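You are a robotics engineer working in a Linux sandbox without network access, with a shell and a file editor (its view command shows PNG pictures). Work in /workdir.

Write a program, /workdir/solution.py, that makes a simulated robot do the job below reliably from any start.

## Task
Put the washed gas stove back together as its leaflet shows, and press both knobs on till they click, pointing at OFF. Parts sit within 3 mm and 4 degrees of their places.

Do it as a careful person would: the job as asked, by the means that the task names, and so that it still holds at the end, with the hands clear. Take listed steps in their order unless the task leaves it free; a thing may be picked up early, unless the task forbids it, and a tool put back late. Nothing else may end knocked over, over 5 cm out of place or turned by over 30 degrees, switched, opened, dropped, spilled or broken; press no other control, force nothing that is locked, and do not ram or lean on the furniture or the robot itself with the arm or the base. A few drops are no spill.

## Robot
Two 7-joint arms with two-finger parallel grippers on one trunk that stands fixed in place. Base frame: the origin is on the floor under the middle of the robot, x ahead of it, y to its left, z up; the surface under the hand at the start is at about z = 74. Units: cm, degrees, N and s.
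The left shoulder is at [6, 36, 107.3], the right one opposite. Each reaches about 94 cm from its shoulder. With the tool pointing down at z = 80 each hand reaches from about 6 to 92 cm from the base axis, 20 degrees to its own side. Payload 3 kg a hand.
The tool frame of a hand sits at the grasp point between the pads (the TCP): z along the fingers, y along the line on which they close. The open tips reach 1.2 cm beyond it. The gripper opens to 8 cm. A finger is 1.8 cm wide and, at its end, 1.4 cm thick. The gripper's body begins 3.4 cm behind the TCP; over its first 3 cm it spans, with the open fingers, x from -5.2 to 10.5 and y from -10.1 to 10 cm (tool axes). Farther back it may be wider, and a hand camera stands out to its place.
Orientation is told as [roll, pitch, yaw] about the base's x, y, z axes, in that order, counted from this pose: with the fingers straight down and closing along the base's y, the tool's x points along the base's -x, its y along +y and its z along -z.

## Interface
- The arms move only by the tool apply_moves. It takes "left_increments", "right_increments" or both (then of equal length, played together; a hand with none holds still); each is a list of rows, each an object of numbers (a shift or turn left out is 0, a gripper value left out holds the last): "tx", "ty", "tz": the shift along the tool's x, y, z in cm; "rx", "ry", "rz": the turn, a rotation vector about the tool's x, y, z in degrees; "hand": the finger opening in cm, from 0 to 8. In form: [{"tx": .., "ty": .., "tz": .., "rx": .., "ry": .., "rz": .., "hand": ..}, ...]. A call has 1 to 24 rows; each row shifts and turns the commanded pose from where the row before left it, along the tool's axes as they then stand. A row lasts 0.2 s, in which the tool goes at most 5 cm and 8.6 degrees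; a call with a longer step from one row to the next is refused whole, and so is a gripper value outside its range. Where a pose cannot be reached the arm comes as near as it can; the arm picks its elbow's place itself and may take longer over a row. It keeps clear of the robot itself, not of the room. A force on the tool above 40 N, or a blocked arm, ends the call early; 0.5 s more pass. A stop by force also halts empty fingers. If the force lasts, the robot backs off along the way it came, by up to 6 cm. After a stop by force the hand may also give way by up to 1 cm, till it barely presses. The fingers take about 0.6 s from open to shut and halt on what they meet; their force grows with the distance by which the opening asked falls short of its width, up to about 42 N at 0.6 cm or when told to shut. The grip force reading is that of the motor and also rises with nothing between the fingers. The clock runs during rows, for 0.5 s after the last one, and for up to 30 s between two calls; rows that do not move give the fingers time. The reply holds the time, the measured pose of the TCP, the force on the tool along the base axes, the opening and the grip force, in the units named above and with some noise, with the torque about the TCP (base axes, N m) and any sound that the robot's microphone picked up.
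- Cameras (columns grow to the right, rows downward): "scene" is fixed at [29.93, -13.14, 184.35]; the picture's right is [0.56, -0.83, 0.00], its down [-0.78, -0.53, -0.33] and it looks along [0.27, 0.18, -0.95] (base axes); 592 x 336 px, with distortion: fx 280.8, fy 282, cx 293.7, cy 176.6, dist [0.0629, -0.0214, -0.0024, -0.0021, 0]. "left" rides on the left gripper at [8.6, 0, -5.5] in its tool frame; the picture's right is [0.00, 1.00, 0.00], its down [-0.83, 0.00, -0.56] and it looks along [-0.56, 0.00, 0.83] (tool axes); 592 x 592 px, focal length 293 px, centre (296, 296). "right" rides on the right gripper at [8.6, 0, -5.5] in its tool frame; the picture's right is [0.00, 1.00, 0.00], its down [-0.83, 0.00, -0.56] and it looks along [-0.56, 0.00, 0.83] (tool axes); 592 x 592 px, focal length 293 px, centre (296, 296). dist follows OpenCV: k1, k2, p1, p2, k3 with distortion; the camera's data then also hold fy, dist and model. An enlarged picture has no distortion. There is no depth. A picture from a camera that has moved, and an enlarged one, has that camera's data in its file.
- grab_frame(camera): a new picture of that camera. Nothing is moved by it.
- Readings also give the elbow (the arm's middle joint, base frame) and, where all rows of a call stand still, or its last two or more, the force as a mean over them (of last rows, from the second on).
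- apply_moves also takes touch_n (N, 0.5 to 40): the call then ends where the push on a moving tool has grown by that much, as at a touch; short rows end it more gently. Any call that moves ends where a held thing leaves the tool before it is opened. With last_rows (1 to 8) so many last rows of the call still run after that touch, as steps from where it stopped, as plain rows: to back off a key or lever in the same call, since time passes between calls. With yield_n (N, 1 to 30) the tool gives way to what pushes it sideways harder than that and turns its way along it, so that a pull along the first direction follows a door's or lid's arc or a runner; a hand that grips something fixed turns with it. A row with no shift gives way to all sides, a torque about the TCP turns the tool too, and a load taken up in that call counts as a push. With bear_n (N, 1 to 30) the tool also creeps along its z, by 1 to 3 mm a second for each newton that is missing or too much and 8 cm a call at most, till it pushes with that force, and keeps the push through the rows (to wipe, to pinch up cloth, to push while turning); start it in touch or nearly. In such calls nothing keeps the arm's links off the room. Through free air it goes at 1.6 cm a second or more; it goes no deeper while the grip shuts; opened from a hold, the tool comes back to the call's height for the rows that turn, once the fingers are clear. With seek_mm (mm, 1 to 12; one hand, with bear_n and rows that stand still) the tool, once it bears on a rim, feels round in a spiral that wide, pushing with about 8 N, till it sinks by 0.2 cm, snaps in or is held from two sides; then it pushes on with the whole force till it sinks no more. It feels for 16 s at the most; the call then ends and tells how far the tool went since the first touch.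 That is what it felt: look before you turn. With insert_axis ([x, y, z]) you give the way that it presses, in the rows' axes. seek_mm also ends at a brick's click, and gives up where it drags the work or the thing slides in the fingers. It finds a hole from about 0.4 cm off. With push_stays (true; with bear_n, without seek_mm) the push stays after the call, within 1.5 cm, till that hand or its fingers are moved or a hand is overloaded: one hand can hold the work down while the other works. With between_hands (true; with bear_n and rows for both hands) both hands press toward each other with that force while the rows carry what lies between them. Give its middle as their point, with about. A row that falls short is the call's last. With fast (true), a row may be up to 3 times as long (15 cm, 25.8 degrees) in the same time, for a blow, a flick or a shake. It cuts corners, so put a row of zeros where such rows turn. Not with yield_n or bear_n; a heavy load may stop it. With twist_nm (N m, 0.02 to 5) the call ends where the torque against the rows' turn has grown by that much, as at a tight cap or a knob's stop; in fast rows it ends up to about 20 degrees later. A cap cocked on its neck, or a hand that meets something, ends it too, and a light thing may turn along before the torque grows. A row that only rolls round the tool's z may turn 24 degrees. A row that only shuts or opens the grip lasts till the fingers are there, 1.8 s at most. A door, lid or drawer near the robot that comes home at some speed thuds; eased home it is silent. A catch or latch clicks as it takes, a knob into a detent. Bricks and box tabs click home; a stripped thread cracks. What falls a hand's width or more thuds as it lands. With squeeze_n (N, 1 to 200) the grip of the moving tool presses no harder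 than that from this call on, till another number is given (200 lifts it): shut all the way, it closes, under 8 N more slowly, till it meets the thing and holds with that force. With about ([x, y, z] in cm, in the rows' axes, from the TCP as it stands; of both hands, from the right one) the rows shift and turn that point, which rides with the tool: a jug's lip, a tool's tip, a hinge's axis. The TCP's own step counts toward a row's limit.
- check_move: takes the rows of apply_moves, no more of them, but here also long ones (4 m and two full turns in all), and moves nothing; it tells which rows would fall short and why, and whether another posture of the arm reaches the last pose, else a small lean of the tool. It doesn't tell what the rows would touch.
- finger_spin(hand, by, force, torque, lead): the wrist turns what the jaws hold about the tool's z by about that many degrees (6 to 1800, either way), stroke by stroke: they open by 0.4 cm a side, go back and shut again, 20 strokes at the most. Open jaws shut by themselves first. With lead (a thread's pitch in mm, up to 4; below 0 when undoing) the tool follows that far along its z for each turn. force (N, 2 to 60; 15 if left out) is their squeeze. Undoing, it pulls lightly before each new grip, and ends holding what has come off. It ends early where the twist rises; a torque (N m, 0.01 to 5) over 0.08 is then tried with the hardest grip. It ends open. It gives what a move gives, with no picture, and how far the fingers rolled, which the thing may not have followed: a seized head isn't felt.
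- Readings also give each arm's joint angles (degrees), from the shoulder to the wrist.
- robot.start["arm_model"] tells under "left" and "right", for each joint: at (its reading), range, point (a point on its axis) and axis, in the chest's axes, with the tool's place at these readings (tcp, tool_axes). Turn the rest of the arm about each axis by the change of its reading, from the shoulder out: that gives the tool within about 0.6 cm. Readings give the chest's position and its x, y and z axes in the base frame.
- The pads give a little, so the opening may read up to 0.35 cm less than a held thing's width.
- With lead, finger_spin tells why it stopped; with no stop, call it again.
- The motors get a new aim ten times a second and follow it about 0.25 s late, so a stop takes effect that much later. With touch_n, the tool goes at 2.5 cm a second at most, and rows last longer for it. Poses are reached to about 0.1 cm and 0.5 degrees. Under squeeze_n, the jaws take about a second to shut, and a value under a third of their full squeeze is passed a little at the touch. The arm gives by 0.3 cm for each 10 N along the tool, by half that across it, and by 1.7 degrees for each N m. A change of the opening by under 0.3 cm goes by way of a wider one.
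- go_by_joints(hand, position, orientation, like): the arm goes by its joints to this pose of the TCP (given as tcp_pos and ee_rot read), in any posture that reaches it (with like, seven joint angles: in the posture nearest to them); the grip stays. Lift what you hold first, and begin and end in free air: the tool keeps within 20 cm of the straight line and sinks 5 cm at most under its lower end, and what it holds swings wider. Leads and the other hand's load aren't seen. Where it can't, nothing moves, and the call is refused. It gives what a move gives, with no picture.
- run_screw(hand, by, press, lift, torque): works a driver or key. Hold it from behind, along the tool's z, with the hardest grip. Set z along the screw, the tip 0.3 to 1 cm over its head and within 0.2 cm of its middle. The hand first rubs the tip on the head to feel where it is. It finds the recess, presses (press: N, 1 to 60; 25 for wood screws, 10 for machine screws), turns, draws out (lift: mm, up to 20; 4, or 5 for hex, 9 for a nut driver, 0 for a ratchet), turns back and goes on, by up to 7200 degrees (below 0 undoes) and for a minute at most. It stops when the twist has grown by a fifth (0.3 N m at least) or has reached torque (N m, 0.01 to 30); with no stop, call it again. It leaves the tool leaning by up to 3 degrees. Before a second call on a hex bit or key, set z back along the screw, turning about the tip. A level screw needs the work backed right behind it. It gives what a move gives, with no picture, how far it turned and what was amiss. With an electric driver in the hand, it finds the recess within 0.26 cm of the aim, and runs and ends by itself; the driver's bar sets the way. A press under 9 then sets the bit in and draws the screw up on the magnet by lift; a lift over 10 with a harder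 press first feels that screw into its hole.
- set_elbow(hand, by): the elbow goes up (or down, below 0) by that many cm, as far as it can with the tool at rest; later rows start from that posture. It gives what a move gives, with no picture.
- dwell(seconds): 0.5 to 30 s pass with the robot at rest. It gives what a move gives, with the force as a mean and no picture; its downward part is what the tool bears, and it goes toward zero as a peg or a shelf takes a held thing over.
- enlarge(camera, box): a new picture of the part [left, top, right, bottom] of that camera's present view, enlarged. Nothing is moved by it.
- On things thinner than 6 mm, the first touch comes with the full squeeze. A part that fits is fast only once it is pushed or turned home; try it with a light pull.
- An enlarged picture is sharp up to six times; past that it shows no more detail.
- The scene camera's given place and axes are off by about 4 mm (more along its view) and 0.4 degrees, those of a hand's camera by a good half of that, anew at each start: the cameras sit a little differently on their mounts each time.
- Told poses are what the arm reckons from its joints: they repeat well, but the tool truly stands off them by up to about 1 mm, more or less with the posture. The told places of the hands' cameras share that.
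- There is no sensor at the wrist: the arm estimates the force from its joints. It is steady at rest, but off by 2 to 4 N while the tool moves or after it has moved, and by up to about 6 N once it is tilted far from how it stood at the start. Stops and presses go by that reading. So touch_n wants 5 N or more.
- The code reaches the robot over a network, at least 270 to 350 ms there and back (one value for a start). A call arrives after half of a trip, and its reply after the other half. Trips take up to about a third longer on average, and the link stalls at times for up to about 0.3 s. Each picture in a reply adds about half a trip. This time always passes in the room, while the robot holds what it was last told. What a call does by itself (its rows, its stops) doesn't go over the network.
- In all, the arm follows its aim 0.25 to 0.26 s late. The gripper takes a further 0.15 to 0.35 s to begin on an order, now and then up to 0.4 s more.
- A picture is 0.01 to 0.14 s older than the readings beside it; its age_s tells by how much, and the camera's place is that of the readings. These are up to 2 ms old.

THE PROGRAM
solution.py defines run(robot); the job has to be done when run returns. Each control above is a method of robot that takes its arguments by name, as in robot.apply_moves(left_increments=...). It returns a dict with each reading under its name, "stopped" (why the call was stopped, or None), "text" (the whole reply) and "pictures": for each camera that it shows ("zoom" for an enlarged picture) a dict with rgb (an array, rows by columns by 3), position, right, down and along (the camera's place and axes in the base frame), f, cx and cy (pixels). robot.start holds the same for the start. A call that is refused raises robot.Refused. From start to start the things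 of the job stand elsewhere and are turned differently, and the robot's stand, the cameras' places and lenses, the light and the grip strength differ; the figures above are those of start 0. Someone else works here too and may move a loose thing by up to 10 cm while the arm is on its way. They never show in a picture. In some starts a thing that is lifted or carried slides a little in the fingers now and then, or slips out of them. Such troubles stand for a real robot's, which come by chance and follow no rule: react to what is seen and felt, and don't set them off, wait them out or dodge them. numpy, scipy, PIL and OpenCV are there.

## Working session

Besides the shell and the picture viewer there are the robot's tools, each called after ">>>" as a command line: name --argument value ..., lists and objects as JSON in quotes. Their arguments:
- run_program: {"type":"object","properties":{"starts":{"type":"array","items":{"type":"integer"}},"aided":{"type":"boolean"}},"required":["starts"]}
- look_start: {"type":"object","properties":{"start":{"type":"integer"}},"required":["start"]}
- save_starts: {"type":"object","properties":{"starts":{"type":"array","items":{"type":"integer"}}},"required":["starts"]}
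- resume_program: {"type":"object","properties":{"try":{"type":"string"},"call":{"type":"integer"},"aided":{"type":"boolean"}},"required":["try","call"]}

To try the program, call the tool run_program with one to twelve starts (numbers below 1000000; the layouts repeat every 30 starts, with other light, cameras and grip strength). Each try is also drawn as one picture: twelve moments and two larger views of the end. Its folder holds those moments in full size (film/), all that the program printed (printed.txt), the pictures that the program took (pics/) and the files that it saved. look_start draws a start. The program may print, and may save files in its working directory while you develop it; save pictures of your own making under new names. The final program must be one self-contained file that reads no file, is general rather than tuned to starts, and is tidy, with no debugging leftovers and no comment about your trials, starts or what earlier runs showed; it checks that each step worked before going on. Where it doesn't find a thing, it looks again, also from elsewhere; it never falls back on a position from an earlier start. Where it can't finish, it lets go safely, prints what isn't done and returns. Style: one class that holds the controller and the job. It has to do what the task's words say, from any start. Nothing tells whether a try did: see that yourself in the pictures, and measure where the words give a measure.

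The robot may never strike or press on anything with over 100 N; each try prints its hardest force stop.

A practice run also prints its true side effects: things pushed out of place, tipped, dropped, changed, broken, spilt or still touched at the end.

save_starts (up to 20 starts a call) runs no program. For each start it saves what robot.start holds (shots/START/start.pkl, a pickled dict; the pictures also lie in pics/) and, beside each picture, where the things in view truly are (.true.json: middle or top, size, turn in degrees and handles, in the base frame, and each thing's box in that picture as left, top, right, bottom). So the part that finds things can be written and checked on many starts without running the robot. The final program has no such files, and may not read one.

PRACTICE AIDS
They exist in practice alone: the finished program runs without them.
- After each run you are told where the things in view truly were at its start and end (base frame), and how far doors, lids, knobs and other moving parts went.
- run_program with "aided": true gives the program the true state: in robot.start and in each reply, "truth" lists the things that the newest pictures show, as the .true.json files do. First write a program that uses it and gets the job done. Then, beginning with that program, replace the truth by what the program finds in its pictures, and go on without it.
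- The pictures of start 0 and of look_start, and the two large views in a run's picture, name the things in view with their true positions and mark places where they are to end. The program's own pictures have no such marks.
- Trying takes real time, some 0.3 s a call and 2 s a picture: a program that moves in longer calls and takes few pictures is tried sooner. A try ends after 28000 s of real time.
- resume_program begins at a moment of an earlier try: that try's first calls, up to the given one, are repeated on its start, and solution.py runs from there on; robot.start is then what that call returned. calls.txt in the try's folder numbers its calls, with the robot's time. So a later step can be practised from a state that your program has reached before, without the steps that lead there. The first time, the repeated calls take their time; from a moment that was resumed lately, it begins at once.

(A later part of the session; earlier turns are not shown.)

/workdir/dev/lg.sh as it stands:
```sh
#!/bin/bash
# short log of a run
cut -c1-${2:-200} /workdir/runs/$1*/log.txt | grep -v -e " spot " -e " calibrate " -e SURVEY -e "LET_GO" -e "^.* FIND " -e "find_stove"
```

View /workdir/runs/010_start8/film.png

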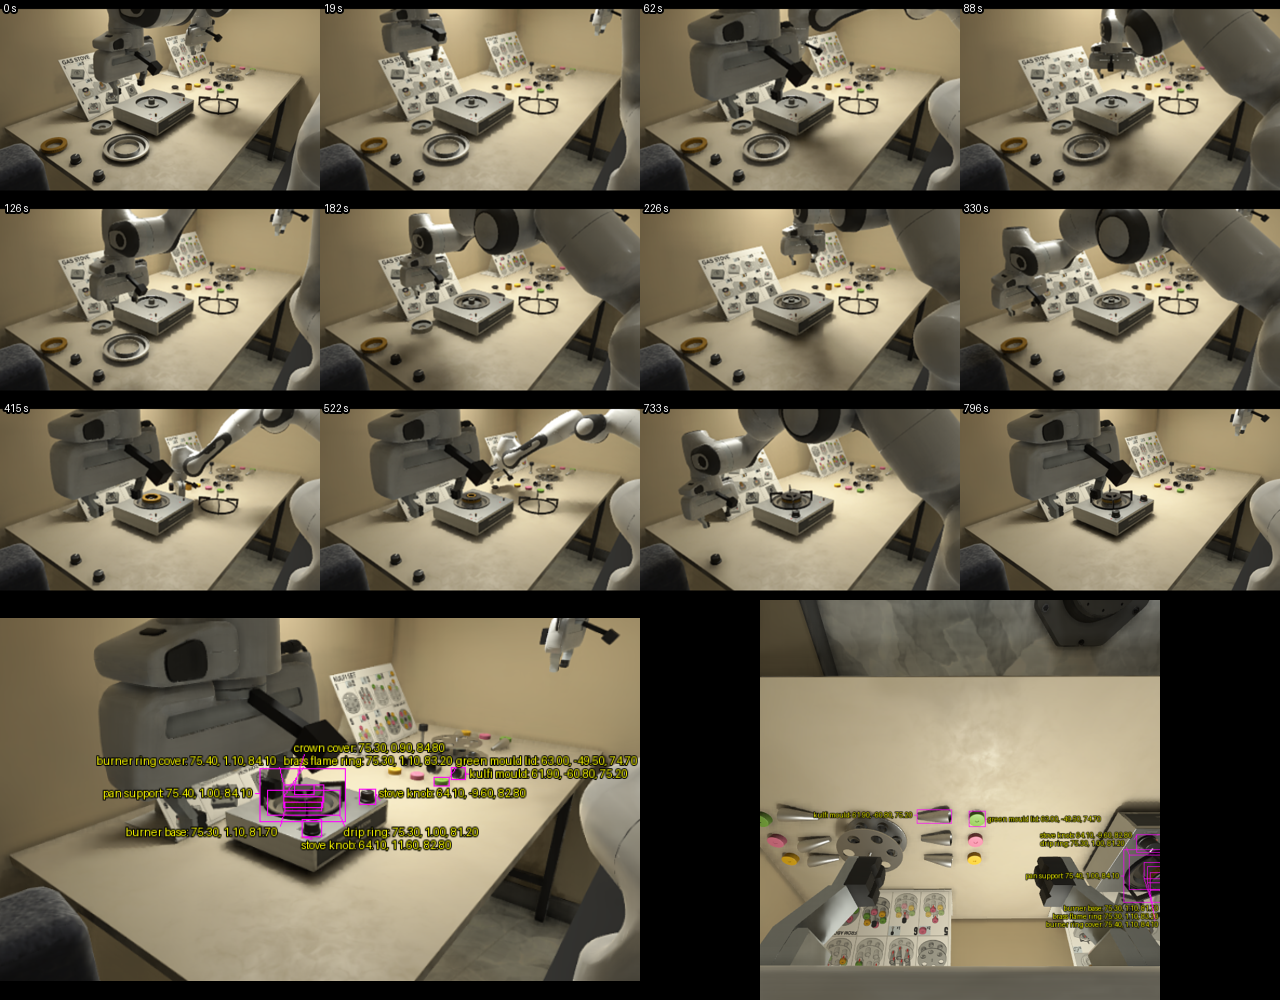

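```bash
cd /workdir && dev/lg.sh 010_start11 210 | awk -F'[][ ]' '$2>=190 && $2<=245'
```

```text
[190 505s]   JOINTS right [-15.1, -34.3, -12.5, 146.5, -7.6, 67.2, -22.8] -> [-29.9, -33.7, 0.4, 146.8, 0.3, 66.7, -29.9] [38.01, -54.02, 110.01]
[194 512s] LOOK_FOR knob [61.17 40.09 73.76] => (61.19 40.11 73.77 h-36.8 l0.0)  cpu 2
[194 512s] PLAN knob (61.19 40.11 73.77 h-36.8 l0.0) => [left (0.00 0.00 1.90 h0.0 l0.0)]  cpu 0
[196 518s]    fit 64 take knob [61] (61.19 40.11 73.77 h-36.8 l0.0) -> (61.22 40.08 73.77 h-36.6 l0.0) q0.67 TRUE [61.2, 40.1, 75.1] h-36 l0 foot 74.0
[199 526s] TAKE left knob => (-0.06 -0.01 1.87 h0.0 l0.1)  cpu 0
[200 528s] PICK left knob => (-0.06 -0.01 1.87 h0.0 l0.1) tool (61.21 40.11 79.15 h-36.6 l0.1) w 3.71 J [-18, 30, 13, 125, -14, 26, -31] cpu 0
[202 533s]    fit 65 in_hand knob [62] (54.00 16.54 85.07 h-0.0 l0.4) -> (54.03 16.48 85.11 h-0.2 l1.2) q0.73 TRUE [54.0, 16.5, 86.5] h0 l0 foot 85.3
[203 533s]    fit 66 in_hand knob [63] (54.03 16.48 85.11 h-0.2 l1.2) -> (53.99 16.49 85.13 h0.1 l1.2) q0.73 TRUE [54.0, 16.5, 86.5] h0 l0 foot 85.3
[203 533s]    fit 67 inspect knob [63] (53.99 16.49 85.13 h0.1 l1.2) -> (53.98 16.49 85.13 h0.3 l1.2) q0.80 TRUE [54.0, 16.5, 86.5] h0 l0 foot 85.3
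[203 533s]    fit 68 inspect knob [63] (53.99 16.49 85.13 h0.1 l1.2) -> (53.98 16.49 85.13 h0.3 l1.2) q0.80 TRUE [54.0, 16.5, 86.5] h0 l0 foot 85.3
[203 533s]    held (53.99 16.49 85.13 h0.3 l1.2) TRUE [54.0, 16.5, 86.5] h0 l0 foot 85.3 change (-0.01 -0.05 0.06 h0.3 l1.3)
[203 533s] LINE_UP left knob => [(-0.05 -0.06 1.81 h-0.3 l1.3) [0.02 (54.02 16.53 81.46 h0.2 l0.0) 0.0]] tool (53.95 16.56 86.94 h0.0 l0.4) w 3.71 J [4, 15, 18, 134, -8, 32, 28] cpu 1
[205 540s]   ! apply_moves stopped in row 15 (left hand): the force on the tool changed by as much as was asked; the commanded pose now l heard snap [] [54.04, 16.61, 83.28] [-3.9, 2.7, 2.9] w 3.55
[205 540s] LOWER left knob => True tool (54.04 16.61 83.28 h0.1 l1.4) w 3.55 J [4, 20, 16, 133, -10, 29, 29] cpu 0
[206 543s]   ! apply_moves  heard pop [] [54.07, 16.61, 83.41] [0.1, 0.6, -2.0] w 5.07
[207 545s] PUT left knob => [54.05 16.54 81.47]  cpu 1
[207 545s] BRING knob (61.19 40.11 73.77 h-36.8 l0.0) => [left [[54.05 16.54 81.47] [61.19 40.11 73.77]]]  cpu 1
[211 552s]    fit 69 check knob [64, 65] (54.02 16.53 81.46 h0.2 l0.0) -> (54.03 16.58 81.43 h2.3 l0.7) q0.61 TRUE [54.1, 16.6, 82.7] h19 l0 foot 81.6
[211 552s]    fit 70 inspect knob [64, 65] (54.03 16.58 81.43 h2.3 l0.7) -> (53.99 16.57 81.43 h18.5 l0.7) q0.80 TRUE [54.1, 16.6, 82.7] h19 l0 foot 81.6
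[211 552s]    fit 71 inspect knob [64, 65] (54.03 16.58 81.43 h18.3 l0.7) -> (54.00 16.56 81.43 h19.0 l0.7) q0.79 TRUE [54.1, 16.6, 82.7] h19 l0 foot 81.6
[211 552s] CHECK left knob => None  cpu 1
[217 566s]    fit 72 spot_fallen knob [66, 67, 68] (53.69 16.74 81.52 h0.0 l8.0) -> (54.01 16.57 81.41 h14.9 l3.1) q0.63 TRUE [54.1, 16.6, 82.7] h19 l0 foot 81.6
[217 566s]    fit 73 spot_fallen knob [66, 67, 68] (54.01 16.57 81.41 h16.9 l3.1) -> (54.04 16.58 81.41 h20.0 l1.1) q0.67 TRUE [54.1, 16.6, 82.7] h19 l0 foot 81.6
[217 566s]    fit 74 spot_fallen knob [66, 67, 68] (53.56 17.16 83.96 h-55.4 l154.0) -> (53.84 16.71 82.67 h-41.5 l156.1) q0.58 TRUE [54.1, 16.6, 82.7] h19 l0 foot 81.6
[217 566s]    fit 75 spot_fallen knob [66, 67, 68] (53.84 16.71 82.67 h112.5 l156.1) -> (53.86 16.66 82.53 h115.7 l155.3) q0.60 TRUE [54.1, 16.6, 82.7] h19 l0 foot 81.6
[217 566s]    fit 76 spot_fallen knob [66, 67, 68] (53.38 16.74 82.02 h0.0 l24.0) -> (53.51 16.65 81.69 h13.9 l13.3) q0.50 TRUE [54.1, 16.6, 82.7] h19 l0 foot 81.6
[217 566s]    fit 77 spot_fallen knob [66, 67, 68] (53.51 16.65 81.69 h13.9 l13.3) -> (53.98 16.58 81.42 h18.9 l3.2) q0.65 TRUE [54.1, 16.6, 82.7] h19 l0 foot 81.6
[217 566s]    fit 78 spot_fallen knob [66, 67, 68] (53.85 16.74 83.58 h0.0 l180.0) -> (53.85 16.65 82.65 h-72.5 l168.7) q0.56 TRUE [54.1, 16.6, 82.7] h19 l0 foot 81.6
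[217 566s]    fit 79 spot_fallen knob [66, 67, 68] (53.85 16.65 82.65 h-50.5 l168.7) -> (53.94 16.64 82.30 h-52.5 l164.6) q0.62 TRUE [54.1, 16.6, 82.7] h19 l0 foot 81.6
[217 566s]    fit 80 spot_fallen knob [66, 67, 68] (53.85 16.42 81.78 h90.0 l16.0) -> (54.06 16.51 81.50 h91.8 l9.1) q0.44 TRUE [54.1, 16.6, 82.7] h19 l0 foot 81.6
[217 566s]    fit 81 spot_fallen knob [66, 67, 68] (54.06 16.51 81.50 h7.8 l9.1) -> (54.05 16.55 81.45 h14.3 l2.2) q0.65 TRUE [54.1, 16.6, 82.7] h19 l0 foot 81.6
[217 566s]    fit 82 spot_fallen knob [66, 67, 68] (53.63 17.21 83.99 h-110.8 l154.0) -> (53.79 16.95 83.28 h-69.0 l158.0) q0.50 TRUE [54.1, 16.6, 82.7] h19 l0 foot 81.6
[217 566s]    fit 83 spot_fallen knob [66, 67, 68] (53.79 16.95 83.28 h9.0 l158.0) -> (53.83 16.83 82.98 h27.3 l158.9) q0.51 TRUE [54.1, 16.6, 82.7] h19 l0 foot 81.6
[217 566s]    fit 84 spot_fallen knob [66, 67, 68] (54.34 17.02 83.94 h166.2 l154.0) -> (54.41 16.95 83.41 h-156.8 l156.5) q0.45 TRUE [54.1, 16.6, 82.7] h19 l0 foot 81.6
[217 566s]    fit 85 spot_fallen knob [66, 67, 68] (54.41 16.95 83.41 h5.2 l156.5) -> (54.34 16.91 83.23 h30.4 l156.9) q0.47 TRUE [54.1, 16.6, 82.7] h19 l0 foot 81.6
[217 566s]    fit 86 spot_fallen knob [66, 67, 68] (53.72 17.46 83.99 h-80.0 l141.0) -> (53.77 16.88 83.07 h-70.0 l146.2) q0.53 TRUE [54.1, 16.6, 82.7] h19 l0 foot 81.6
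[217 566s]    fit 87 spot_fallen knob [66, 67, 68] (53.77 16.88 83.07 h20.0 l146.2) -> (53.83 16.82 82.87 h28.2 l149.5) q0.54 TRUE [54.1, 16.6, 82.7] h19 l0 foot 81.6
[217 566s]    fit 88 spot_fallen knob [66, 67, 68] (53.40 16.90 83.99 h27.7 l154.0) -> (53.56 16.55 83.27 h38.8 l157.2) q0.52 TRUE [54.1, 16.6, 82.7] h19 l0 foot 81.6
[217 566s]    fit 89 spot_fallen knob [66, 67, 68] (53.56 16.55 83.27 h54.8 l157.2) -> (53.65 16.54 83.06 h36.5 l157.9) q0.53 TRUE [54.1, 16.6, 82.7] h19 l0 foot 81.6
[217 566s]    fit 90 spot_fallen knob [66, 67, 68] (53.69 17.21 83.99 h-40.0 l141.0) -> (53.80 16.71 82.75 h-33.3 l149.1) q0.56 TRUE [54.1, 16.6, 82.7] h19 l0 foot 81.6
[217 566s]    fit 91 spot_fallen knob [66, 67, 68] (53.80 16.71 82.75 h144.7 l149.1) -> (53.82 16.67 82.62 h142.2 l152.6) q0.58 TRUE [54.1, 16.6, 82.7] h19 l0 foot 81.6
[217 566s]    fit 92 spot_fallen knob [66, 67, 68] (53.79 16.63 83.99 h83.1 l154.0) -> (53.62 16.44 83.29 h25.5 l158.5) q0.50 TRUE [54.1, 16.6, 82.7] h19 l0 foot 81.6
[217 566s]    fit 93 spot_fallen knob [66, 67, 68] (53.62 16.44 83.29 h91.5 l158.5) -> (53.61 16.54 83.20 h61.7 l160.1) q0.52 TRUE [54.1, 16.6, 82.7] h19 l0 foot 81.6
[221 588s]    fit 94 inspect knob [69, 70] (54.04 16.58 81.41 h20.0 l1.1) -> (54.05 16.57 81.38 h19.2 l1.2) q0.78 TRUE [54.1, 16.6, 82.7] h19 l0 foot 81.6
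[221 588s]    fit 95 inspect knob [69, 70] (53.98 16.58 81.42 h18.9 l3.2) -> (54.05 16.57 81.38 h19.2 l1.2) q0.79 TRUE [54.1, 16.6, 82.7] h19 l0 foot 81.6
[221 588s]    fit 96 inspect knob [69, 70] (54.05 16.55 81.45 h14.3 l2.2) -> (54.05 16.57 81.38 h19.1 l1.2) q0.78 TRUE [54.1, 16.6, 82.7] h19 l0 foot 81.6
[221 588s]    fit 97 inspect knob [69, 70] (54.06 16.54 83.72 h49.1 l178.9) -> (53.63 16.57 83.39 h-108.0 l177.4) q0.44 TRUE [54.1, 16.6, 82.7] h19 l0 foot 81.6
[221 588s]    fit 98 inspect knob [69, 70] (54.05 16.57 81.38 h19.2 l1.2) -> (54.04 16.57 81.38 h19.3 l1.2) q0.88 TRUE [54.1, 16.6, 82.7] h19 l0 foot 81.6
[221 588s]    fit 99 inspect knob [69, 70] (54.05 16.57 81.38 h19.2 l1.2) -> (54.04 16.57 81.38 h19.3 l1.2) q0.88 TRUE [54.1, 16.6, 82.7] h19 l0 foot 81.6
[221 588s] LOOK_FOR knob [54.05 16.54 81.47] => (54.05 16.57 81.38 h19.3 l1.2)  cpu 17
[221 588s] PLAN knob (54.05 16.57 81.38 h19.3 l1.2) => [left (0.00 0.00 1.90 h-15.0 l0.0)]  cpu 0
[223 593s]    fit 100 take knob [71] (54.05 16.57 81.38 h19.3 l1.2) -> (54.07 16.56 81.38 h19.2 l1.2) q0.72 TRUE [54.1, 16.6, 82.7] h19 l0 foot 81.6
[226 601s] TAKE left knob => (0.03 -0.03 1.94 h-15.1 l0.2)  cpu 0
[227 603s] PICK left knob => (0.03 -0.03 1.94 h-15.1 l0.2) tool (54.01 16.57 86.79 h4.1 l1.3) w 3.04 J [7, 15, 15, 135, -9, 30, 33] cpu 0
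[229 606s]    fit 101 in_hand knob [72] (53.99 16.49 84.94 h0.6 l0.1) -> (54.09 16.50 84.76 h3.4 l4.2) q0.73 TRUE [54.1, 16.5, 86.1] h5 l5 foot 84.8
[230 606s]    fit 102 in_hand knob [73] (54.09 16.50 84.76 h3.4 l4.2) -> (54.05 16.52 84.79 h4.8 l4.8) q0.74 TRUE [54.1, 16.5, 86.1] h5 l5 foot 84.8
[230 606s]    fit 103 inspect knob [73] (54.05 16.52 84.79 h4.8 l4.8) -> (54.04 16.51 84.79 h5.3 l4.8) q0.78 TRUE [54.1, 16.5, 86.1] h5 l5 foot 84.8
[230 606s]    fit 104 inspect knob [73] (54.05 16.52 84.79 h4.8 l4.8) -> (54.04 16.51 84.79 h5.3 l4.8) q0.78 TRUE [54.1, 16.5, 86.1] h5 l5 foot 84.8
[230 606s]    held (54.05 16.52 84.79 h5.3 l4.8) TRUE [54.1, 16.5, 86.1] h5 l5 foot 84.8 change (0.07 0.03 -0.15 h4.7 l4.7)
[232 610s]    fit 105 in_hand knob [74] (54.03 16.54 85.00 h0.2 l0.1) -> (54.05 16.53 84.97 h-0.3 l0.8) q0.75 TRUE [54.0, 16.6, 86.3] h0 l1 foot 85.1
[233 610s]    fit 106 in_hand knob [75] (54.05 16.53 84.97 h-0.3 l0.8) -> (54.00 16.56 84.98 h0.2 l0.4) q0.74 TRUE [54.0, 16.6, 86.3] h0 l1 foot 85.1
[233 610s]    fit 107 inspect knob [75] (54.00 16.56 84.98 h0.2 l0.4) -> (53.97 16.55 84.98 h0.5 l0.4) q0.76 TRUE [54.0, 16.6, 86.3] h0 l1 foot 85.1
[233 610s]    fit 108 inspect knob [75] (54.00 16.56 84.98 h0.2 l0.4) -> (53.97 16.55 84.98 h0.5 l0.4) q0.76 TRUE [54.0, 16.6, 86.3] h0 l1 foot 85.1
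[233 610s]    held (54.00 16.56 84.98 h0.5 l0.4) TRUE [54.0, 16.6, 86.3] h0 l1 foot 85.1 change (-0.03 0.01 -0.01 h0.3 l0.5)
[233 610s] LINE_UP left knob => [(0.01 0.02 2.10 h-20.1 l4.5) [0.0 (54.02 16.53 81.46 h0.2 l0.0) 0.0]] tool (53.89 16.67 87.08 h-19.6 l4.9) w 3.04 J [0, 14, 20, 137, -5, 26, 5] cpu 1
[235 618s]   ! apply_moves stopped in row 15 (left hand): the force on the tool changed by as much as was asked; the commanded pose now l heard snap [] [53.95, 16.71, 83.6] [-0.8, 0.3, -4.1] w 3.04
[235 618s] LOWER left knob => True tool (53.95 16.71 83.60 h-20.2 l4.4) w 3.04 J [3, 19, 18, 136, -9, 22, 7] cpu 0
[237 621s] PUT left knob => [54.05 16.61 81.5 ]  cpu 2
[237 621s] BRING knob (54.05 16.57 81.38 h19.3 l1.2) => [left [[54.05 16.61 81.5 ] [54.05 16.57 81.38]]]  cpu 2
[241 627s]    fit 109 check knob [76, 77] (54.02 16.53 81.46 h0.2 l0.0) -> (54.09 16.59 81.54 h-0.9 l1.2) q0.78 TRUE [54.1, 16.6, 82.8] h-1 l0 foot 81.7
[241 627s]    fit 110 inspect knob [76, 77] (54.09 16.59 81.54 h-0.9 l1.2) -> (54.07 16.59 81.54 h-0.8 l1.2) q0.88 TRUE [54.1, 16.6, 82.8] h-1 l0 foot 81.7
[241 627s]    fit 111 inspect knob [76, 77] (54.09 16.59 81.54 h-0.9 l1.2) -> (54.07 16.59 81.54 h-0.8 l1.2) q0.88 TRUE [54.1, 16.6, 82.8] h-1 l0 foot 81.7
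[241 627s] CHECK left knob => (-11.18 10.66 7.78 h-0.9 l1.2)  cpu 1
[241 627s] FIT_PART knob (-11.25 10.60 7.70 h0.0 l0.0) => None  cpu 28
[245 638s] LOOK_FOR knob [61.17 40.09 73.76] => (73.68 37.62 73.74 h99.8 l0.0)  cpu 2
[245 638s] PLAN knob (73.68 37.62 73.74 h99.8 l0.0) => [left (0.00 0.00 1.90 h180.0 l0.0)]  cpu 0
```

```bash
cd /workdir && dev/lg.sh 010_start5 210 | awk -F'[][ ]' '$2>=38 && $2<=90'; echo; dev/lg.sh 010_start8 210 | awk -F'[][ ]' '$2>=85 && $2<=130'
```

```text
[41 107s] CALIBRATE left => None (65.24 0.81 73.79 h-0.2 l0.0) mount [-0.26 -0.09  0.33] [ 0.3  -0.38  0.19] cpu 3
[50 134s] LOOK_FOR drip ring [39.25 31.16 73.7 ] => (39.26 31.15 73.80 h0.0 l0.0)  cpu 3
[50 134s] PLAN drip ring (39.26 31.15 73.80 h0.0 l0.0) => [left (4.62 1.24 2.04 h-75.0 l8.0)]  cpu 0
[53 147s]    fit 18 take drip ring [20] (39.26 31.15 73.80 h0.0 l0.0) -> (39.19 31.15 73.83 h0.0 l0.0) q0.66 TRUE [39.2, 31.3, 75.0] h-3 l0 foot 74.0
[55 152s]   ! apply_moves stopped in row 7 (left hand): the force on the tool changed by as much as was asked; the commanded pose now li heard None [] [43.82, 32.37, 76.2] [-0.4, -0.8, 1.9] w 0.86
[56 154s] TAKE left drip ring => None  cpu 0
[56 154s] PICK left drip ring => None tool (43.82 32.38 79.70 h-75.1 l7.9) w 0.86 J [-20, 13, 21, 154, -38, 20, -37] cpu 0
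[56 154s] BRING drip ring (39.26 31.15 73.80 h0.0 l0.0) => [left [[39.26 31.15 73.8 ]]]  cpu 0
[64 174s]    fit 20 spot_fallen drip ring [21, 22, 23] (39.06 31.35 73.79 h0.0 l0.0) -> (39.28 31.16 73.78 h0.5 l0.4) q0.65 TRUE [39.3, 31.3, 75.0] h-3 l0 foot 74.0
[64 174s]    fit 21 spot_fallen drip ring [21, 22, 23] (39.28 31.16 73.78 h0.5 l0.4) -> (39.28 31.15 73.78 h0.5 l0.4) q0.65 TRUE [39.3, 31.3, 75.0] h-3 l0 foot 74.0
[64 174s]    fit 22 spot_fallen drip ring [21, 22, 23] (39.06 31.22 74.68 h90.0 l8.0) -> (39.27 31.17 73.80 h89.6 l0.4) q0.65 TRUE [39.3, 31.3, 75.0] h-3 l0 foot 74.0
[64 174s]    fit 23 spot_fallen drip ring [21, 22, 23] (39.27 31.17 73.80 h89.6 l0.4) -> (39.28 31.16 73.78 h89.6 l0.4) q0.65 TRUE [39.3, 31.3, 75.0] h-3 l0 foot 74.0
[64 174s]    fit 24 spot_fallen drip ring [21, 22, 23] (39.46 30.95 75.79 h0.0 l180.0) -> (39.51 31.34 76.14 h95.6 l177.6) q0.47 TRUE [39.3, 31.3, 75.0] h-3 l0 foot 74.0
[64 174s]    fit 25 spot_fallen drip ring [21, 22, 23] (39.51 31.34 76.14 h95.6 l177.6) -> (39.51 31.33 76.16 h84.9 l177.8) q0.47 TRUE [39.3, 31.3, 75.0] h-3 l0 foot 74.0
[64 174s]    fit 26 spot_fallen drip ring [21, 22, 23] (39.06 31.49 74.68 h-90.0 l8.0) -> (39.27 31.16 73.81 h-90.1 l0.2) q0.65 TRUE [39.3, 31.3, 75.0] h-3 l0 foot 74.0
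[64 174s]    fit 27 spot_fallen drip ring [21, 22, 23] (39.27 31.16 73.81 h-90.1 l0.2) -> (39.28 31.16 73.78 h-90.0 l0.4) q0.65 TRUE [39.3, 31.3, 75.0] h-3 l0 foot 74.0
[64 174s]    fit 28 spot_fallen drip ring [21, 22, 23] (39.28 31.22 74.68 h135.3 l14.9) -> (39.30 31.12 74.47 h135.4 l11.5) q0.41 TRUE [39.3, 31.3, 75.0] h-3 l0 foot 74.0
[68 193s]    fit 29 inspect drip ring [24, 25] (39.28 31.16 73.80 h-0.0 l0.0) -> (39.24 31.16 73.85 h0.0 l0.6) q0.64 TRUE [39.3, 31.3, 75.0] h-3 l0 foot 74.0
[68 193s]    fit 30 inspect drip ring [24, 25] (39.28 31.15 73.78 h0.5 l0.4) -> (39.24 31.17 73.86 h0.4 l0.6) q0.64 TRUE [39.3, 31.3, 75.0] h-3 l0 foot 74.0
[68 193s]    fit 31 inspect drip ring [24, 25] (39.28 31.16 73.78 h89.6 l0.4) -> (39.24 31.16 73.85 h89.6 l0.6) q0.64 TRUE [39.3, 31.3, 75.0] h-3 l0 foot 74.0
[68 193s]    fit 32 inspect drip ring [24, 25] (39.51 31.33 76.16 h84.9 l177.8) -> (39.44 31.42 76.14 h107.3 l176.7) q0.46 TRUE [39.3, 31.3, 75.0] h-3 l0 foot 74.0
[68 193s]    fit 33 inspect drip ring [24, 25] (39.28 31.16 73.78 h-90.0 l0.4) -> (39.24 31.16 73.86 h-90.0 l0.6) q0.64 TRUE [39.3, 31.3, 75.0] h-3 l0 foot 74.0
[68 193s]    fit 34 inspect drip ring [24, 25] (39.27 31.16 75.78 h99.3 l179.6) -> (39.23 31.22 76.05 h96.8 l178.7) q0.44 TRUE [39.3, 31.3, 75.0] h-3 l0 foot 74.0
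[68 193s] LOOK_FOR drip ring [39.26 31.15 73.8 ] => (39.24 31.17 73.86 h0.4 l0.6)  cpu 15
[68 193s] PLAN drip ring (39.24 31.17 73.86 h0.4 l0.6) => [left (3.38 3.38 2.04 h-45.0 l8.0)]  cpu 0
[70 201s]   JOINTS left [-41.2, -34.4, 10.5, 146.7, 6.3, 67.3, -34.7] -> [-29.8, -33.7, 0.4, 146.8, 0.1, 66.8, -29.3] [37.96, 54.04, 109.96]
[72 206s]    fit 35 take drip ring [26] (39.24 31.17 73.86 h0.4 l0.6) -> (39.22 31.17 73.82 h0.4 l0.6) q0.59 TRUE [39.3, 31.3, 75.0] h-3 l0 foot 74.0
[74 211s]   ! apply_moves stopped in row 7 (left hand): the force on the tool changed by as much as was asked; the commanded pose now li heard None [] [42.58, 34.64, 76.17] [-0.5, -0.8, 0.0] w 0.81
[75 213s] TAKE left drip ring => None  cpu 0
[75 213s] PICK left drip ring => None tool (42.62 34.60 79.69 h-44.7 l8.3) w 0.81 J [-13, 11, 13, 156, -22, 21, -24] cpu 0
[75 213s] BRING drip ring (39.24 31.17 73.86 h0.4 l0.6) => [left [[39.24 31.17 73.86]]]  cpu 0
[82 232s]    fit 37 spot_fallen drip ring [27, 28, 29] (39.04 31.37 73.79 h0.0 l0.0) -> (39.29 31.17 73.77 h-0.0 l0.4) q0.66 TRUE [39.3, 31.3, 75.0] h-3 l0 foot 74.0
[82 232s]    fit 38 spot_fallen drip ring [27, 28, 29] (39.29 31.17 73.77 h-0.0 l0.4) -> (39.29 31.17 73.77 h-0.0 l0.4) q0.66 TRUE [39.3, 31.3, 75.0] h-3 l0 foot 74.0
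[82 232s]    fit 39 spot_fallen drip ring [27, 28, 29] (39.04 31.23 74.68 h90.0 l8.0) -> (39.27 31.18 73.83 h89.4 l0.3) q0.65 TRUE [39.3, 31.3, 75.0] h-3 l0 foot 74.0
[82 232s]    fit 40 spot_fallen drip ring [27, 28, 29] (39.27 31.18 73.83 h89.4 l0.3) -> (39.29 31.17 73.77 h89.3 l0.4) q0.66 TRUE [39.3, 31.3, 75.0] h-3 l0 foot 74.0
[82 232s]    fit 41 spot_fallen drip ring [27, 28, 29] (39.44 30.97 75.79 h0.0 l180.0) -> (39.51 31.34 76.07 h115.7 l177.8) q0.47 TRUE [39.3, 31.3, 75.0] h-3 l0 foot 74.0
[82 232s]    fit 42 spot_fallen drip ring [27, 28, 29] (39.51 31.34 76.07 h115.7 l177.8) -> (39.51 31.33 76.13 h90.7 l177.9) q0.47 TRUE [39.3, 31.3, 75.0] h-3 l0 foot 74.0
[82 232s]    fit 43 spot_fallen drip ring [27, 28, 29] (39.04 31.51 74.68 h-90.0 l8.0) -> (39.28 31.17 73.80 h-90.1 l0.2) q0.66 TRUE [39.3, 31.3, 75.0] h-3 l0 foot 74.0
[82 232s]    fit 44 spot_fallen drip ring [27, 28, 29] (39.28 31.17 73.80 h-90.1 l0.2) -> (39.29 31.17 73.77 h-90.1 l0.4) q0.66 TRUE [39.3, 31.3, 75.0] h-3 l0 foot 74.0
[82 232s]    fit 45 spot_fallen drip ring [27, 28, 29] (38.64 31.77 75.79 h0.0 l180.0) -> (38.99 31.57 76.08 h-102.8 l174.9) q0.48 TRUE [39.3, 31.3, 75.0] h-3 l0 foot 74.0
[82 232s]    fit 46 spot_fallen drip ring [27, 28, 29] (38.99 31.57 76.08 h-102.8 l174.9) -> (39.03 31.60 76.12 h-115.0 l175.1) q0.49 TRUE [39.3, 31.3, 75.0] h-3 l0 foot 74.0
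[82 232s]    fit 47 spot_fallen drip ring [27, 28, 29] (39.24 31.27 77.66 h154.3 l167.0) -> (39.33 31.13 77.04 h89.4 l178.3) q0.48 TRUE [39.3, 31.3, 75.0] h-3 l0 foot 74.0
[82 232s]    fit 48 spot_fallen drip ring [27, 28, 29] (39.33 31.13 77.04 h89.4 l178.3) -> (39.32 31.13 76.95 h59.8 l178.8) q0.48 TRUE [39.3, 31.3, 75.0] h-3 l0 foot 74.0
[82 232s]    fit 49 spot_fallen drip ring [27, 28, 29] (38.90 31.19 77.66 h51.4 l167.0) -> (39.19 31.08 77.50 h55.2 l170.5) q0.40 TRUE [39.3, 31.3, 75.0] h-3 l0 foot 74.0
[82 232s]    fit 50 spot_fallen drip ring [27, 28, 29] (39.37 31.35 74.97 h137.1 l12.2) -> (39.29 31.15 74.54 h136.7 l11.0) q0.41 TRUE [39.3, 31.3, 75.0] h-3 l0 foot 74.0
[86 253s]    fit 51 inspect drip ring [30, 31] (39.29 31.17 73.81 h-0.0 l0.0) -> (39.27 31.16 73.87 h0.0 l0.6) q0.66 TRUE [39.3, 31.3, 75.0] h-3 l0 foot 74.0
[86 253s]    fit 52 inspect drip ring [30, 31] (39.29 31.17 73.77 h-0.0 l0.4) -> (39.27 31.16 73.87 h-0.1 l0.6) q0.65 TRUE [39.3, 31.3, 75.0] h-3 l0 foot 74.0
[86 253s]    fit 53 inspect drip ring [30, 31] (39.29 31.17 73.77 h89.3 l0.4) -> (39.27 31.16 73.87 h89.4 l0.6) q0.65 TRUE [39.3, 31.3, 75.0] h-3 l0 foot 74.0
[86 253s]    fit 54 inspect drip ring [30, 31] (39.51 31.33 76.13 h90.7 l177.9) -> (39.44 31.41 76.13 h124.0 l176.8) q0.45 TRUE [39.3, 31.3, 75.0] h-3 l0 foot 74.0
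[86 253s]    fit 55 inspect drip ring [30, 31] (39.29 31.17 73.77 h-90.1 l0.4) -> (39.27 31.16 73.87 h-90.1 l0.6) q0.66 TRUE [39.3, 31.3, 75.0] h-3 l0 foot 74.0
[86 253s]    fit 56 inspect drip ring [30, 31] (39.32 31.13 76.95 h59.8 l178.8) -> (39.24 31.13 76.95 h-35.7 l178.8) q0.38 TRUE [39.3, 31.3, 75.0] h-3 l0 foot 74.0
[86 253s]    fit 57 inspect drip ring [30, 31] (39.19 31.08 77.47 h58.0 l170.6) -> (39.30 30.99 77.67 h54.9 l170.9) q0.30 TRUE [39.3, 31.3, 75.0] h-3 l0 foot 74.0
[86 253s]    fit 58 inspect drip ring [30, 31] (39.28 31.17 75.77 h-155.0 l179.6) -> (39.45 30.99 75.86 h91.9 l179.8) q0.43 TRUE [39.3, 31.3, 75.0] h-3 l0 foot 74.0
[86 253s] LOOK_FOR drip ring [39.24 31.17 73.86] => (39.27 31.16 73.87 h-90.1 l0.6)  cpu 18
[86 253s] PLAN drip ring (39.27 31.16 73.87 h-90.1 l0.6) => [left (-4.62 1.24 2.04 h75.0 l8.0)]  cpu 0
[88 259s]    fit 59 take drip ring [32] (39.27 31.16 73.87 h-90.1 l0.6) -> (39.23 31.19 73.87 h-90.1 l0.6) q0.66 TRUE [39.3, 31.3, 75.0] h-3 l0 foot 74.0

[87 229s]    fit 25 check burner base [26, 27] (75.31 0.94 80.46 h-0.1 l0.0) -> (75.28 1.03 80.51 h-0.1 l0.4) q0.76 TRUE [75.3, 1.1, 81.7] h159 l0 foot 80.6
[87 229s] CHECK left burner base => (-0.03 0.09 6.64 h-0.0 l0.4)  cpu 1
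[87 229s] FIT_PART burner base (0.00 0.00 6.60 h0.0 l0.0) => None  cpu 6
[91 239s] LOOK_FOR flame ring [87.74 44.03 73.86] => (87.66 43.97 73.86 h0.0 l0.0)  cpu 1
[91 239s] PLAN flame ring (87.66 43.97 73.86 h0.0 l0.0) => [left (-2.69 2.69 2.09 h45.0 l8.0)]  cpu 0
[93 245s]    fit 28 take flame ring [30] (87.66 43.97 73.86 h0.0 l0.0) -> (87.51 43.95 73.92 h0.0 l0.0) q0.87 TRUE [87.5, 44.0, 74.9] h75 l0 foot 74.0
[95 249s]   ! apply_moves stopped in row 4 (left hand): the force on the tool changed by as much as was asked; the commanded pose now li heard None [] [84.82, 46.83, 78.34] [1.4, 2.5, 2.0] w 2.79
[96 251s] TAKE left flame ring => None  cpu 0
[96 251s] PICK left flame ring => None tool (84.98 46.73 81.80 h44.9 l8.4) w 2.79 J [-2, 63, -8, 59, 1, 53, 39] cpu 0
[96 251s] BRING flame ring (87.66 43.97 73.86 h0.0 l0.0) => [left [[87.66 43.97 73.86]]]  cpu 1
[102 265s]    fit 30 spot_fallen flame ring [31, 32, 33] (87.46 43.77 73.86 h0.0 l0.0) -> (87.56 43.99 73.96 h0.2 l0.8) q0.79 TRUE [87.5, 44.0, 74.9] h75 l0 foot 74.0
[102 265s]    fit 31 spot_fallen flame ring [31, 32, 33] (87.56 43.99 73.96 h0.2 l0.8) -> (87.56 43.99 73.96 h0.2 l0.9) q0.79 TRUE [87.5, 44.0, 74.9] h75 l0 foot 74.0
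[102 265s]    fit 32 spot_fallen flame ring [31, 32, 33] (87.06 44.29 74.39 h-90.0 l8.0) -> (87.55 43.99 73.97 h-89.7 l1.0) q0.79 TRUE [87.5, 44.0, 74.9] h75 l0 foot 74.0
[102 265s]    fit 33 spot_fallen flame ring [31, 32, 33] (87.55 43.99 73.97 h-89.7 l1.0) -> (87.56 43.99 73.96 h-89.7 l0.9) q0.79 TRUE [87.5, 44.0, 74.9] h75 l0 foot 74.0
[102 265s]    fit 34 spot_fallen flame ring [31, 32, 33] (87.28 43.99 74.90 h45.0 l16.0) -> (87.55 43.99 73.98 h45.0 l1.0) q0.79 TRUE [87.5, 44.0, 74.9] h75 l0 foot 74.0
[102 265s]    fit 35 spot_fallen flame ring [31, 32, 33] (87.55 43.99 73.98 h45.0 l1.0) -> (87.56 43.99 73.96 h45.1 l0.8) q0.79 TRUE [87.5, 44.0, 74.9] h75 l0 foot 74.0
[102 265s]    fit 36 spot_fallen flame ring [31, 32, 33] (87.63 43.59 74.90 h135.0 l16.0) -> (87.55 43.98 73.96 h137.9 l0.9) q0.76 TRUE [87.5, 44.0, 74.9] h75 l0 foot 74.0
[102 265s]    fit 37 spot_fallen flame ring [31, 32, 33] (87.55 43.98 73.96 h137.9 l0.9) -> (87.56 43.99 73.96 h137.9 l0.8) q0.79 TRUE [87.5, 44.0, 74.9] h75 l0 foot 74.0
[102 265s]    fit 38 spot_fallen flame ring [31, 32, 33] (87.06 44.53 75.39 h-90.0 l24.0) -> (87.53 44.01 74.00 h-90.8 l3.1) q0.72 TRUE [87.5, 44.0, 74.9] h75 l0 foot 74.0
[102 265s]    fit 39 spot_fallen flame ring [31, 32, 33] (87.53 44.01 74.00 h-90.8 l3.1) -> (87.56 43.99 73.96 h-90.7 l0.9) q0.79 TRUE [87.5, 44.0, 74.9] h75 l0 foot 74.0
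[102 265s]    fit 40 spot_fallen flame ring [31, 32, 33] (87.63 43.94 74.90 h-135.0 l16.0) -> (87.55 43.99 73.97 h-136.4 l1.2) q0.77 TRUE [87.5, 44.0, 74.9] h75 l0 foot 74.0
[102 265s]    fit 41 spot_fallen flame ring [31, 32, 33] (87.55 43.99 73.97 h-136.4 l1.2) -> (87.56 43.99 73.96 h-136.4 l0.9) q0.78 TRUE [87.5, 44.0, 74.9] h75 l0 foot 74.0
[102 265s]    fit 42 spot_fallen flame ring [31, 32, 33] (87.46 43.77 75.66 h0.0 l180.0) -> (87.54 43.94 75.88 h38.6 l178.5) q0.41 TRUE [87.5, 44.0, 74.9] h75 l0 foot 74.0
[102 265s]    fit 43 spot_fallen flame ring [31, 32, 33] (87.54 43.94 75.88 h38.6 l178.5) -> (87.51 43.94 75.92 h35.1 l178.4) q0.42 TRUE [87.5, 44.0, 74.9] h75 l0 foot 74.0
[102 265s]    fit 44 spot_fallen flame ring [31, 32, 33] (87.82 44.17 75.39 h180.0 l24.0) -> (87.94 43.90 74.44 h-178.6 l13.5) q0.44 TRUE [87.5, 44.0, 74.9] h75 l0 foot 74.0
[102 265s]    fit 45 spot_fallen flame ring [31, 32, 33] (87.94 43.90 74.44 h-178.6 l13.5) -> (87.56 43.99 73.96 h-178.7 l0.7) q0.78 TRUE [87.5, 44.0, 74.9] h75 l0 foot 74.0
[106 284s]    fit 46 inspect flame ring [34, 35] (87.65 43.99 73.86 h0.0 l0.0) -> (87.54 43.95 73.97 h-1.4 l0.0) q0.87 TRUE [87.5, 44.0, 74.9] h75 l0 foot 74.0
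[106 284s]    fit 47 inspect flame ring [34, 35] (87.56 43.99 73.96 h0.2 l0.9) -> (87.54 43.95 73.97 h0.2 l0.0) q0.87 TRUE [87.5, 44.0, 74.9] h75 l0 foot 74.0
[106 284s]    fit 48 inspect flame ring [34, 35] (87.56 43.99 73.96 h-89.7 l0.9) -> (87.54 43.95 73.97 h-89.4 l0.0) q0.87 TRUE [87.5, 44.0, 74.9] h75 l0 foot 74.0
[106 284s]    fit 49 inspect flame ring [34, 35] (87.56 43.99 73.96 h45.1 l0.8) -> (87.54 43.95 73.97 h45.5 l0.0) q0.87 TRUE [87.5, 44.0, 74.9] h75 l0 foot 74.0
[106 284s]    fit 50 inspect flame ring [34, 35] (87.56 43.99 73.96 h137.9 l0.8) -> (87.54 43.95 73.97 h137.9 l0.0) q0.87 TRUE [87.5, 44.0, 74.9] h75 l0 foot 74.0
[106 284s]    fit 51 inspect flame ring [34, 35] (87.56 43.99 73.96 h-90.7 l0.9) -> (87.54 43.95 73.97 h-90.3 l0.0) q0.87 TRUE [87.5, 44.0, 74.9] h75 l0 foot 74.0
[106 284s]    fit 52 inspect flame ring [34, 35] (87.56 43.99 73.96 h-136.4 l0.9) -> (87.54 43.95 73.97 h-136.0 l0.0) q0.87 TRUE [87.5, 44.0, 74.9] h75 l0 foot 74.0
[106 284s]    fit 53 inspect flame ring [34, 35] (87.56 43.99 73.96 h-178.7 l0.7) -> (87.54 43.95 73.97 h-178.4 l0.0) q0.87 TRUE [87.5, 44.0, 74.9] h75 l0 foot 74.0
[106 284s]    fit 54 inspect flame ring [34, 35] (87.65 43.99 75.66 h90.0 l180.0) -> (87.54 43.96 75.77 h160.6 l179.9) q0.39 TRUE [87.5, 44.0, 74.9] h75 l0 foot 74.0
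[106 284s] LOOK_FOR flame ring [87.66 43.97 73.86] => (87.54 43.95 73.97 h-90.3 l0.0)  cpu 14
[106 284s] PLAN flame ring (87.54 43.95 73.97 h-90.3 l0.0) => [left (0.00 -3.80 2.00 h0.0 l0.0)]  cpu 0
[108 292s]    fit 55 take flame ring [36] (87.54 43.95 73.97 h-90.3 l0.0) -> (87.56 43.99 73.92 h-90.3 l0.0) q0.87 TRUE [87.5, 44.0, 74.9] h75 l0 foot 74.0
[110 297s]   ! apply_moves stopped in row 7 (left hand): the force on the tool changed by as much as was asked; the commanded pose now li heard None [] [83.78, 43.96, 77.07] [-1.2, 1.4, -0.5] w 2.84
[111 299s] TAKE left flame ring => None  cpu 0
[111 299s] PICK left flame ring => None tool (83.77 44.04 80.54 h-90.4 l0.1) w 2.84 J [-13, 65, 12, 56, -13, 60, -92] cpu 0
[111 299s] BRING flame ring (87.54 43.95 73.97 h-90.3 l0.0) => [left [[87.54 43.95 73.97]]]  cpu 0
[117 314s]    fit 57 spot_fallen flame ring [37, 38, 39] (87.74 44.15 73.86 h0.0 l0.0) -> (87.58 43.98 73.94 h0.0 l0.6) q0.80 TRUE [87.5, 44.0, 74.9] h75 l0 foot 74.0
[117 314s]    fit 58 spot_fallen flame ring [37, 38, 39] (87.58 43.98 73.94 h0.0 l0.6) -> (87.58 43.98 73.94 h0.0 l0.6) q0.80 TRUE [87.5, 44.0, 74.9] h75 l0 foot 74.0
[117 314s]    fit 59 spot_fallen flame ring [37, 38, 39] (87.34 43.63 74.39 h90.0 l8.0) -> (87.58 43.98 73.94 h89.5 l0.6) q0.80 TRUE [87.5, 44.0, 74.9] h75 l0 foot 74.0
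[117 314s]    fit 60 spot_fallen flame ring [37, 38, 39] (87.58 43.98 73.94 h89.5 l0.6) -> (87.58 43.98 73.94 h89.5 l0.6) q0.80 TRUE [87.5, 44.0, 74.9] h75 l0 foot 74.0
[117 314s]    fit 61 spot_fallen flame ring [37, 38, 39] (87.34 44.40 74.90 h-90.0 l16.0) -> (87.57 43.99 73.96 h-91.0 l0.9) q0.79 TRUE [87.5, 44.0, 74.9] h75 l0 foot 74.0
[117 314s]    fit 62 spot_fallen flame ring [37, 38, 39] (87.57 43.99 73.96 h-91.0 l0.9) -> (87.58 43.98 73.94 h-91.0 l0.6) q0.80 TRUE [87.5, 44.0, 74.9] h75 l0 foot 74.0
[117 314s]    fit 63 spot_fallen flame ring [37, 38, 39] (87.59 44.15 74.90 h180.0 l16.0) -> (87.58 43.98 73.95 h-179.9 l0.6) q0.79 TRUE [87.5, 44.0, 74.9] h75 l0 foot 74.0
[117 314s]    fit 64 spot_fallen flame ring [37, 38, 39] (87.58 43.98 73.95 h-179.9 l0.6) -> (87.58 43.98 73.94 h-179.9 l0.6) q0.80 TRUE [87.5, 44.0, 74.9] h75 l0 foot 74.0
[117 314s]    fit 65 spot_fallen flame ring [37, 38, 39] (87.16 44.38 74.90 h45.0 l16.0) -> (87.57 43.98 73.95 h46.1 l0.7) q0.80 TRUE [87.5, 44.0, 74.9] h75 l0 foot 74.0
[117 314s]    fit 66 spot_fallen flame ring [37, 38, 39] (87.57 43.98 73.95 h46.1 l0.7) -> (87.58 43.98 73.94 h46.1 l0.6) q0.80 TRUE [87.5, 44.0, 74.9] h75 l0 foot 74.0
[117 314s]    fit 67 spot_fallen flame ring [37, 38, 39] (87.21 43.59 76.62 h51.4 l167.0) -> (87.50 43.92 75.97 h43.1 l177.7) q0.41 TRUE [87.5, 44.0, 74.9] h75 l0 foot 74.0
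[117 314s]    fit 68 spot_fallen flame ring [37, 38, 39] (87.50 43.92 75.97 h43.1 l177.7) -> (87.52 43.94 75.91 h-16.6 l178.5) q0.42 TRUE [87.5, 44.0, 74.9] h75 l0 foot 74.0
[117 314s]    fit 69 spot_fallen flame ring [37, 38, 39] (87.74 43.75 75.66 h0.0 l180.0) -> (87.53 43.95 75.85 h20.8 l178.1) q0.42 TRUE [87.5, 44.0, 74.9] h75 l0 foot 74.0
[117 314s]    fit 70 spot_fallen flame ring [37, 38, 39] (87.53 43.95 75.85 h20.8 l178.1) -> (87.52 43.95 75.87 h24.4 l178.0) q0.42 TRUE [87.5, 44.0, 74.9] h75 l0 foot 74.0
[117 314s]    fit 71 spot_fallen flame ring [37, 38, 39] (87.52 43.43 75.39 h120.0 l24.0) -> (87.72 43.64 74.63 h120.7 l12.9) q0.42 TRUE [87.5, 44.0, 74.9] h75 l0 foot 74.0
[117 314s]    fit 72 spot_fallen flame ring [37, 38, 39] (87.72 43.64 74.63 h120.7 l12.9) -> (87.57 43.98 73.95 h120.9 l0.3) q0.80 TRUE [87.5, 44.0, 74.9] h75 l0 foot 74.0
[117 314s]    fit 73 spot_fallen flame ring [37, 38, 39] (87.34 44.55 75.66 h0.0 l180.0) -> (87.61 43.93 75.85 h150.8 l178.8) q0.42 TRUE [87.5, 44.0, 74.9] h75 l0 foot 74.0
[117 314s]    fit 74 spot_fallen flame ring [37, 38, 39] (87.61 43.93 75.85 h150.8 l178.8) -> (87.64 43.94 75.94 h-88.9 l178.8) q0.42 TRUE [87.5, 44.0, 74.9] h75 l0 foot 74.0
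[121 333s]    fit 75 inspect flame ring [40, 41] (87.65 43.99 73.85 h0.0 l0.0) -> (87.59 43.96 73.93 h0.1 l0.3) q0.90 TRUE [87.5, 44.0, 74.9] h75 l0 foot 74.0
[121 333s]    fit 76 inspect flame ring [40, 41] (87.58 43.98 73.94 h0.0 l0.6) -> (87.59 43.96 73.93 h0.2 l0.3) q0.90 TRUE [87.5, 44.0, 74.9] h75 l0 foot 74.0
[121 333s]    fit 77 inspect flame ring [40, 41] (87.58 43.98 73.94 h89.5 l0.6) -> (87.58 43.96 73.93 h89.6 l0.3) q0.89 TRUE [87.5, 44.0, 74.9] h75 l0 foot 74.0
[121 333s]    fit 78 inspect flame ring [40, 41] (87.58 43.98 73.94 h-91.0 l0.6) -> (87.58 43.96 73.93 h-90.9 l0.3) q0.90 TRUE [87.5, 44.0, 74.9] h75 l0 foot 74.0
[121 333s]    fit 79 inspect flame ring [40, 41] (87.58 43.98 73.94 h-179.9 l0.6) -> (87.58 43.97 73.93 h-179.8 l0.3) q0.89 TRUE [87.5, 44.0, 74.9] h75 l0 foot 74.0
[121 333s]    fit 80 inspect flame ring [40, 41] (87.58 43.98 73.94 h46.1 l0.6) -> (87.59 43.96 73.93 h46.2 l0.3) q0.90 TRUE [87.5, 44.0, 74.9] h75 l0 foot 74.0
[121 333s]    fit 81 inspect flame ring [40, 41] (87.57 43.98 73.95 h120.9 l0.3) -> (87.58 43.96 73.93 h121.0 l0.3) q0.90 TRUE [87.5, 44.0, 74.9] h75 l0 foot 74.0
[121 333s]    fit 82 inspect flame ring [40, 41] (87.65 43.99 75.65 h-90.0 l180.0) -> (87.59 43.97 75.72 h178.1 l179.6) q0.40 TRUE [87.5, 44.0, 74.9] h75 l0 foot 74.0
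[121 333s] LOOK_FOR flame ring [87.54 43.95 73.97] => (87.59 43.96 73.93 h0.1 l0.3)  cpu 14
[121 333s] PLAN flame ring (87.59 43.96 73.93 h0.1 l0.3) => [left (-3.29 1.90 2.09 h-120.0 l8.0)]  cpu 0
[124 342s]    fit 83 take flame ring [42] (87.59 43.96 73.93 h0.1 l0.3) -> (87.59 43.98 73.91 h0.1 l0.3) q0.84 TRUE [87.5, 44.0, 74.9] h75 l0 foot 74.0
[127 349s] TAKE left flame ring => (-0.34 3.83 2.07 h-120.1 l7.8)  cpu 0
[128 351s] PICK left flame ring => (-0.34 3.83 2.07 h-120.1 l7.8) tool (84.25 45.92 79.45 h-119.9 l8.0) w 1.58 J [-13, 64, 12, 60, -21, 52, -116] cpu 0
```

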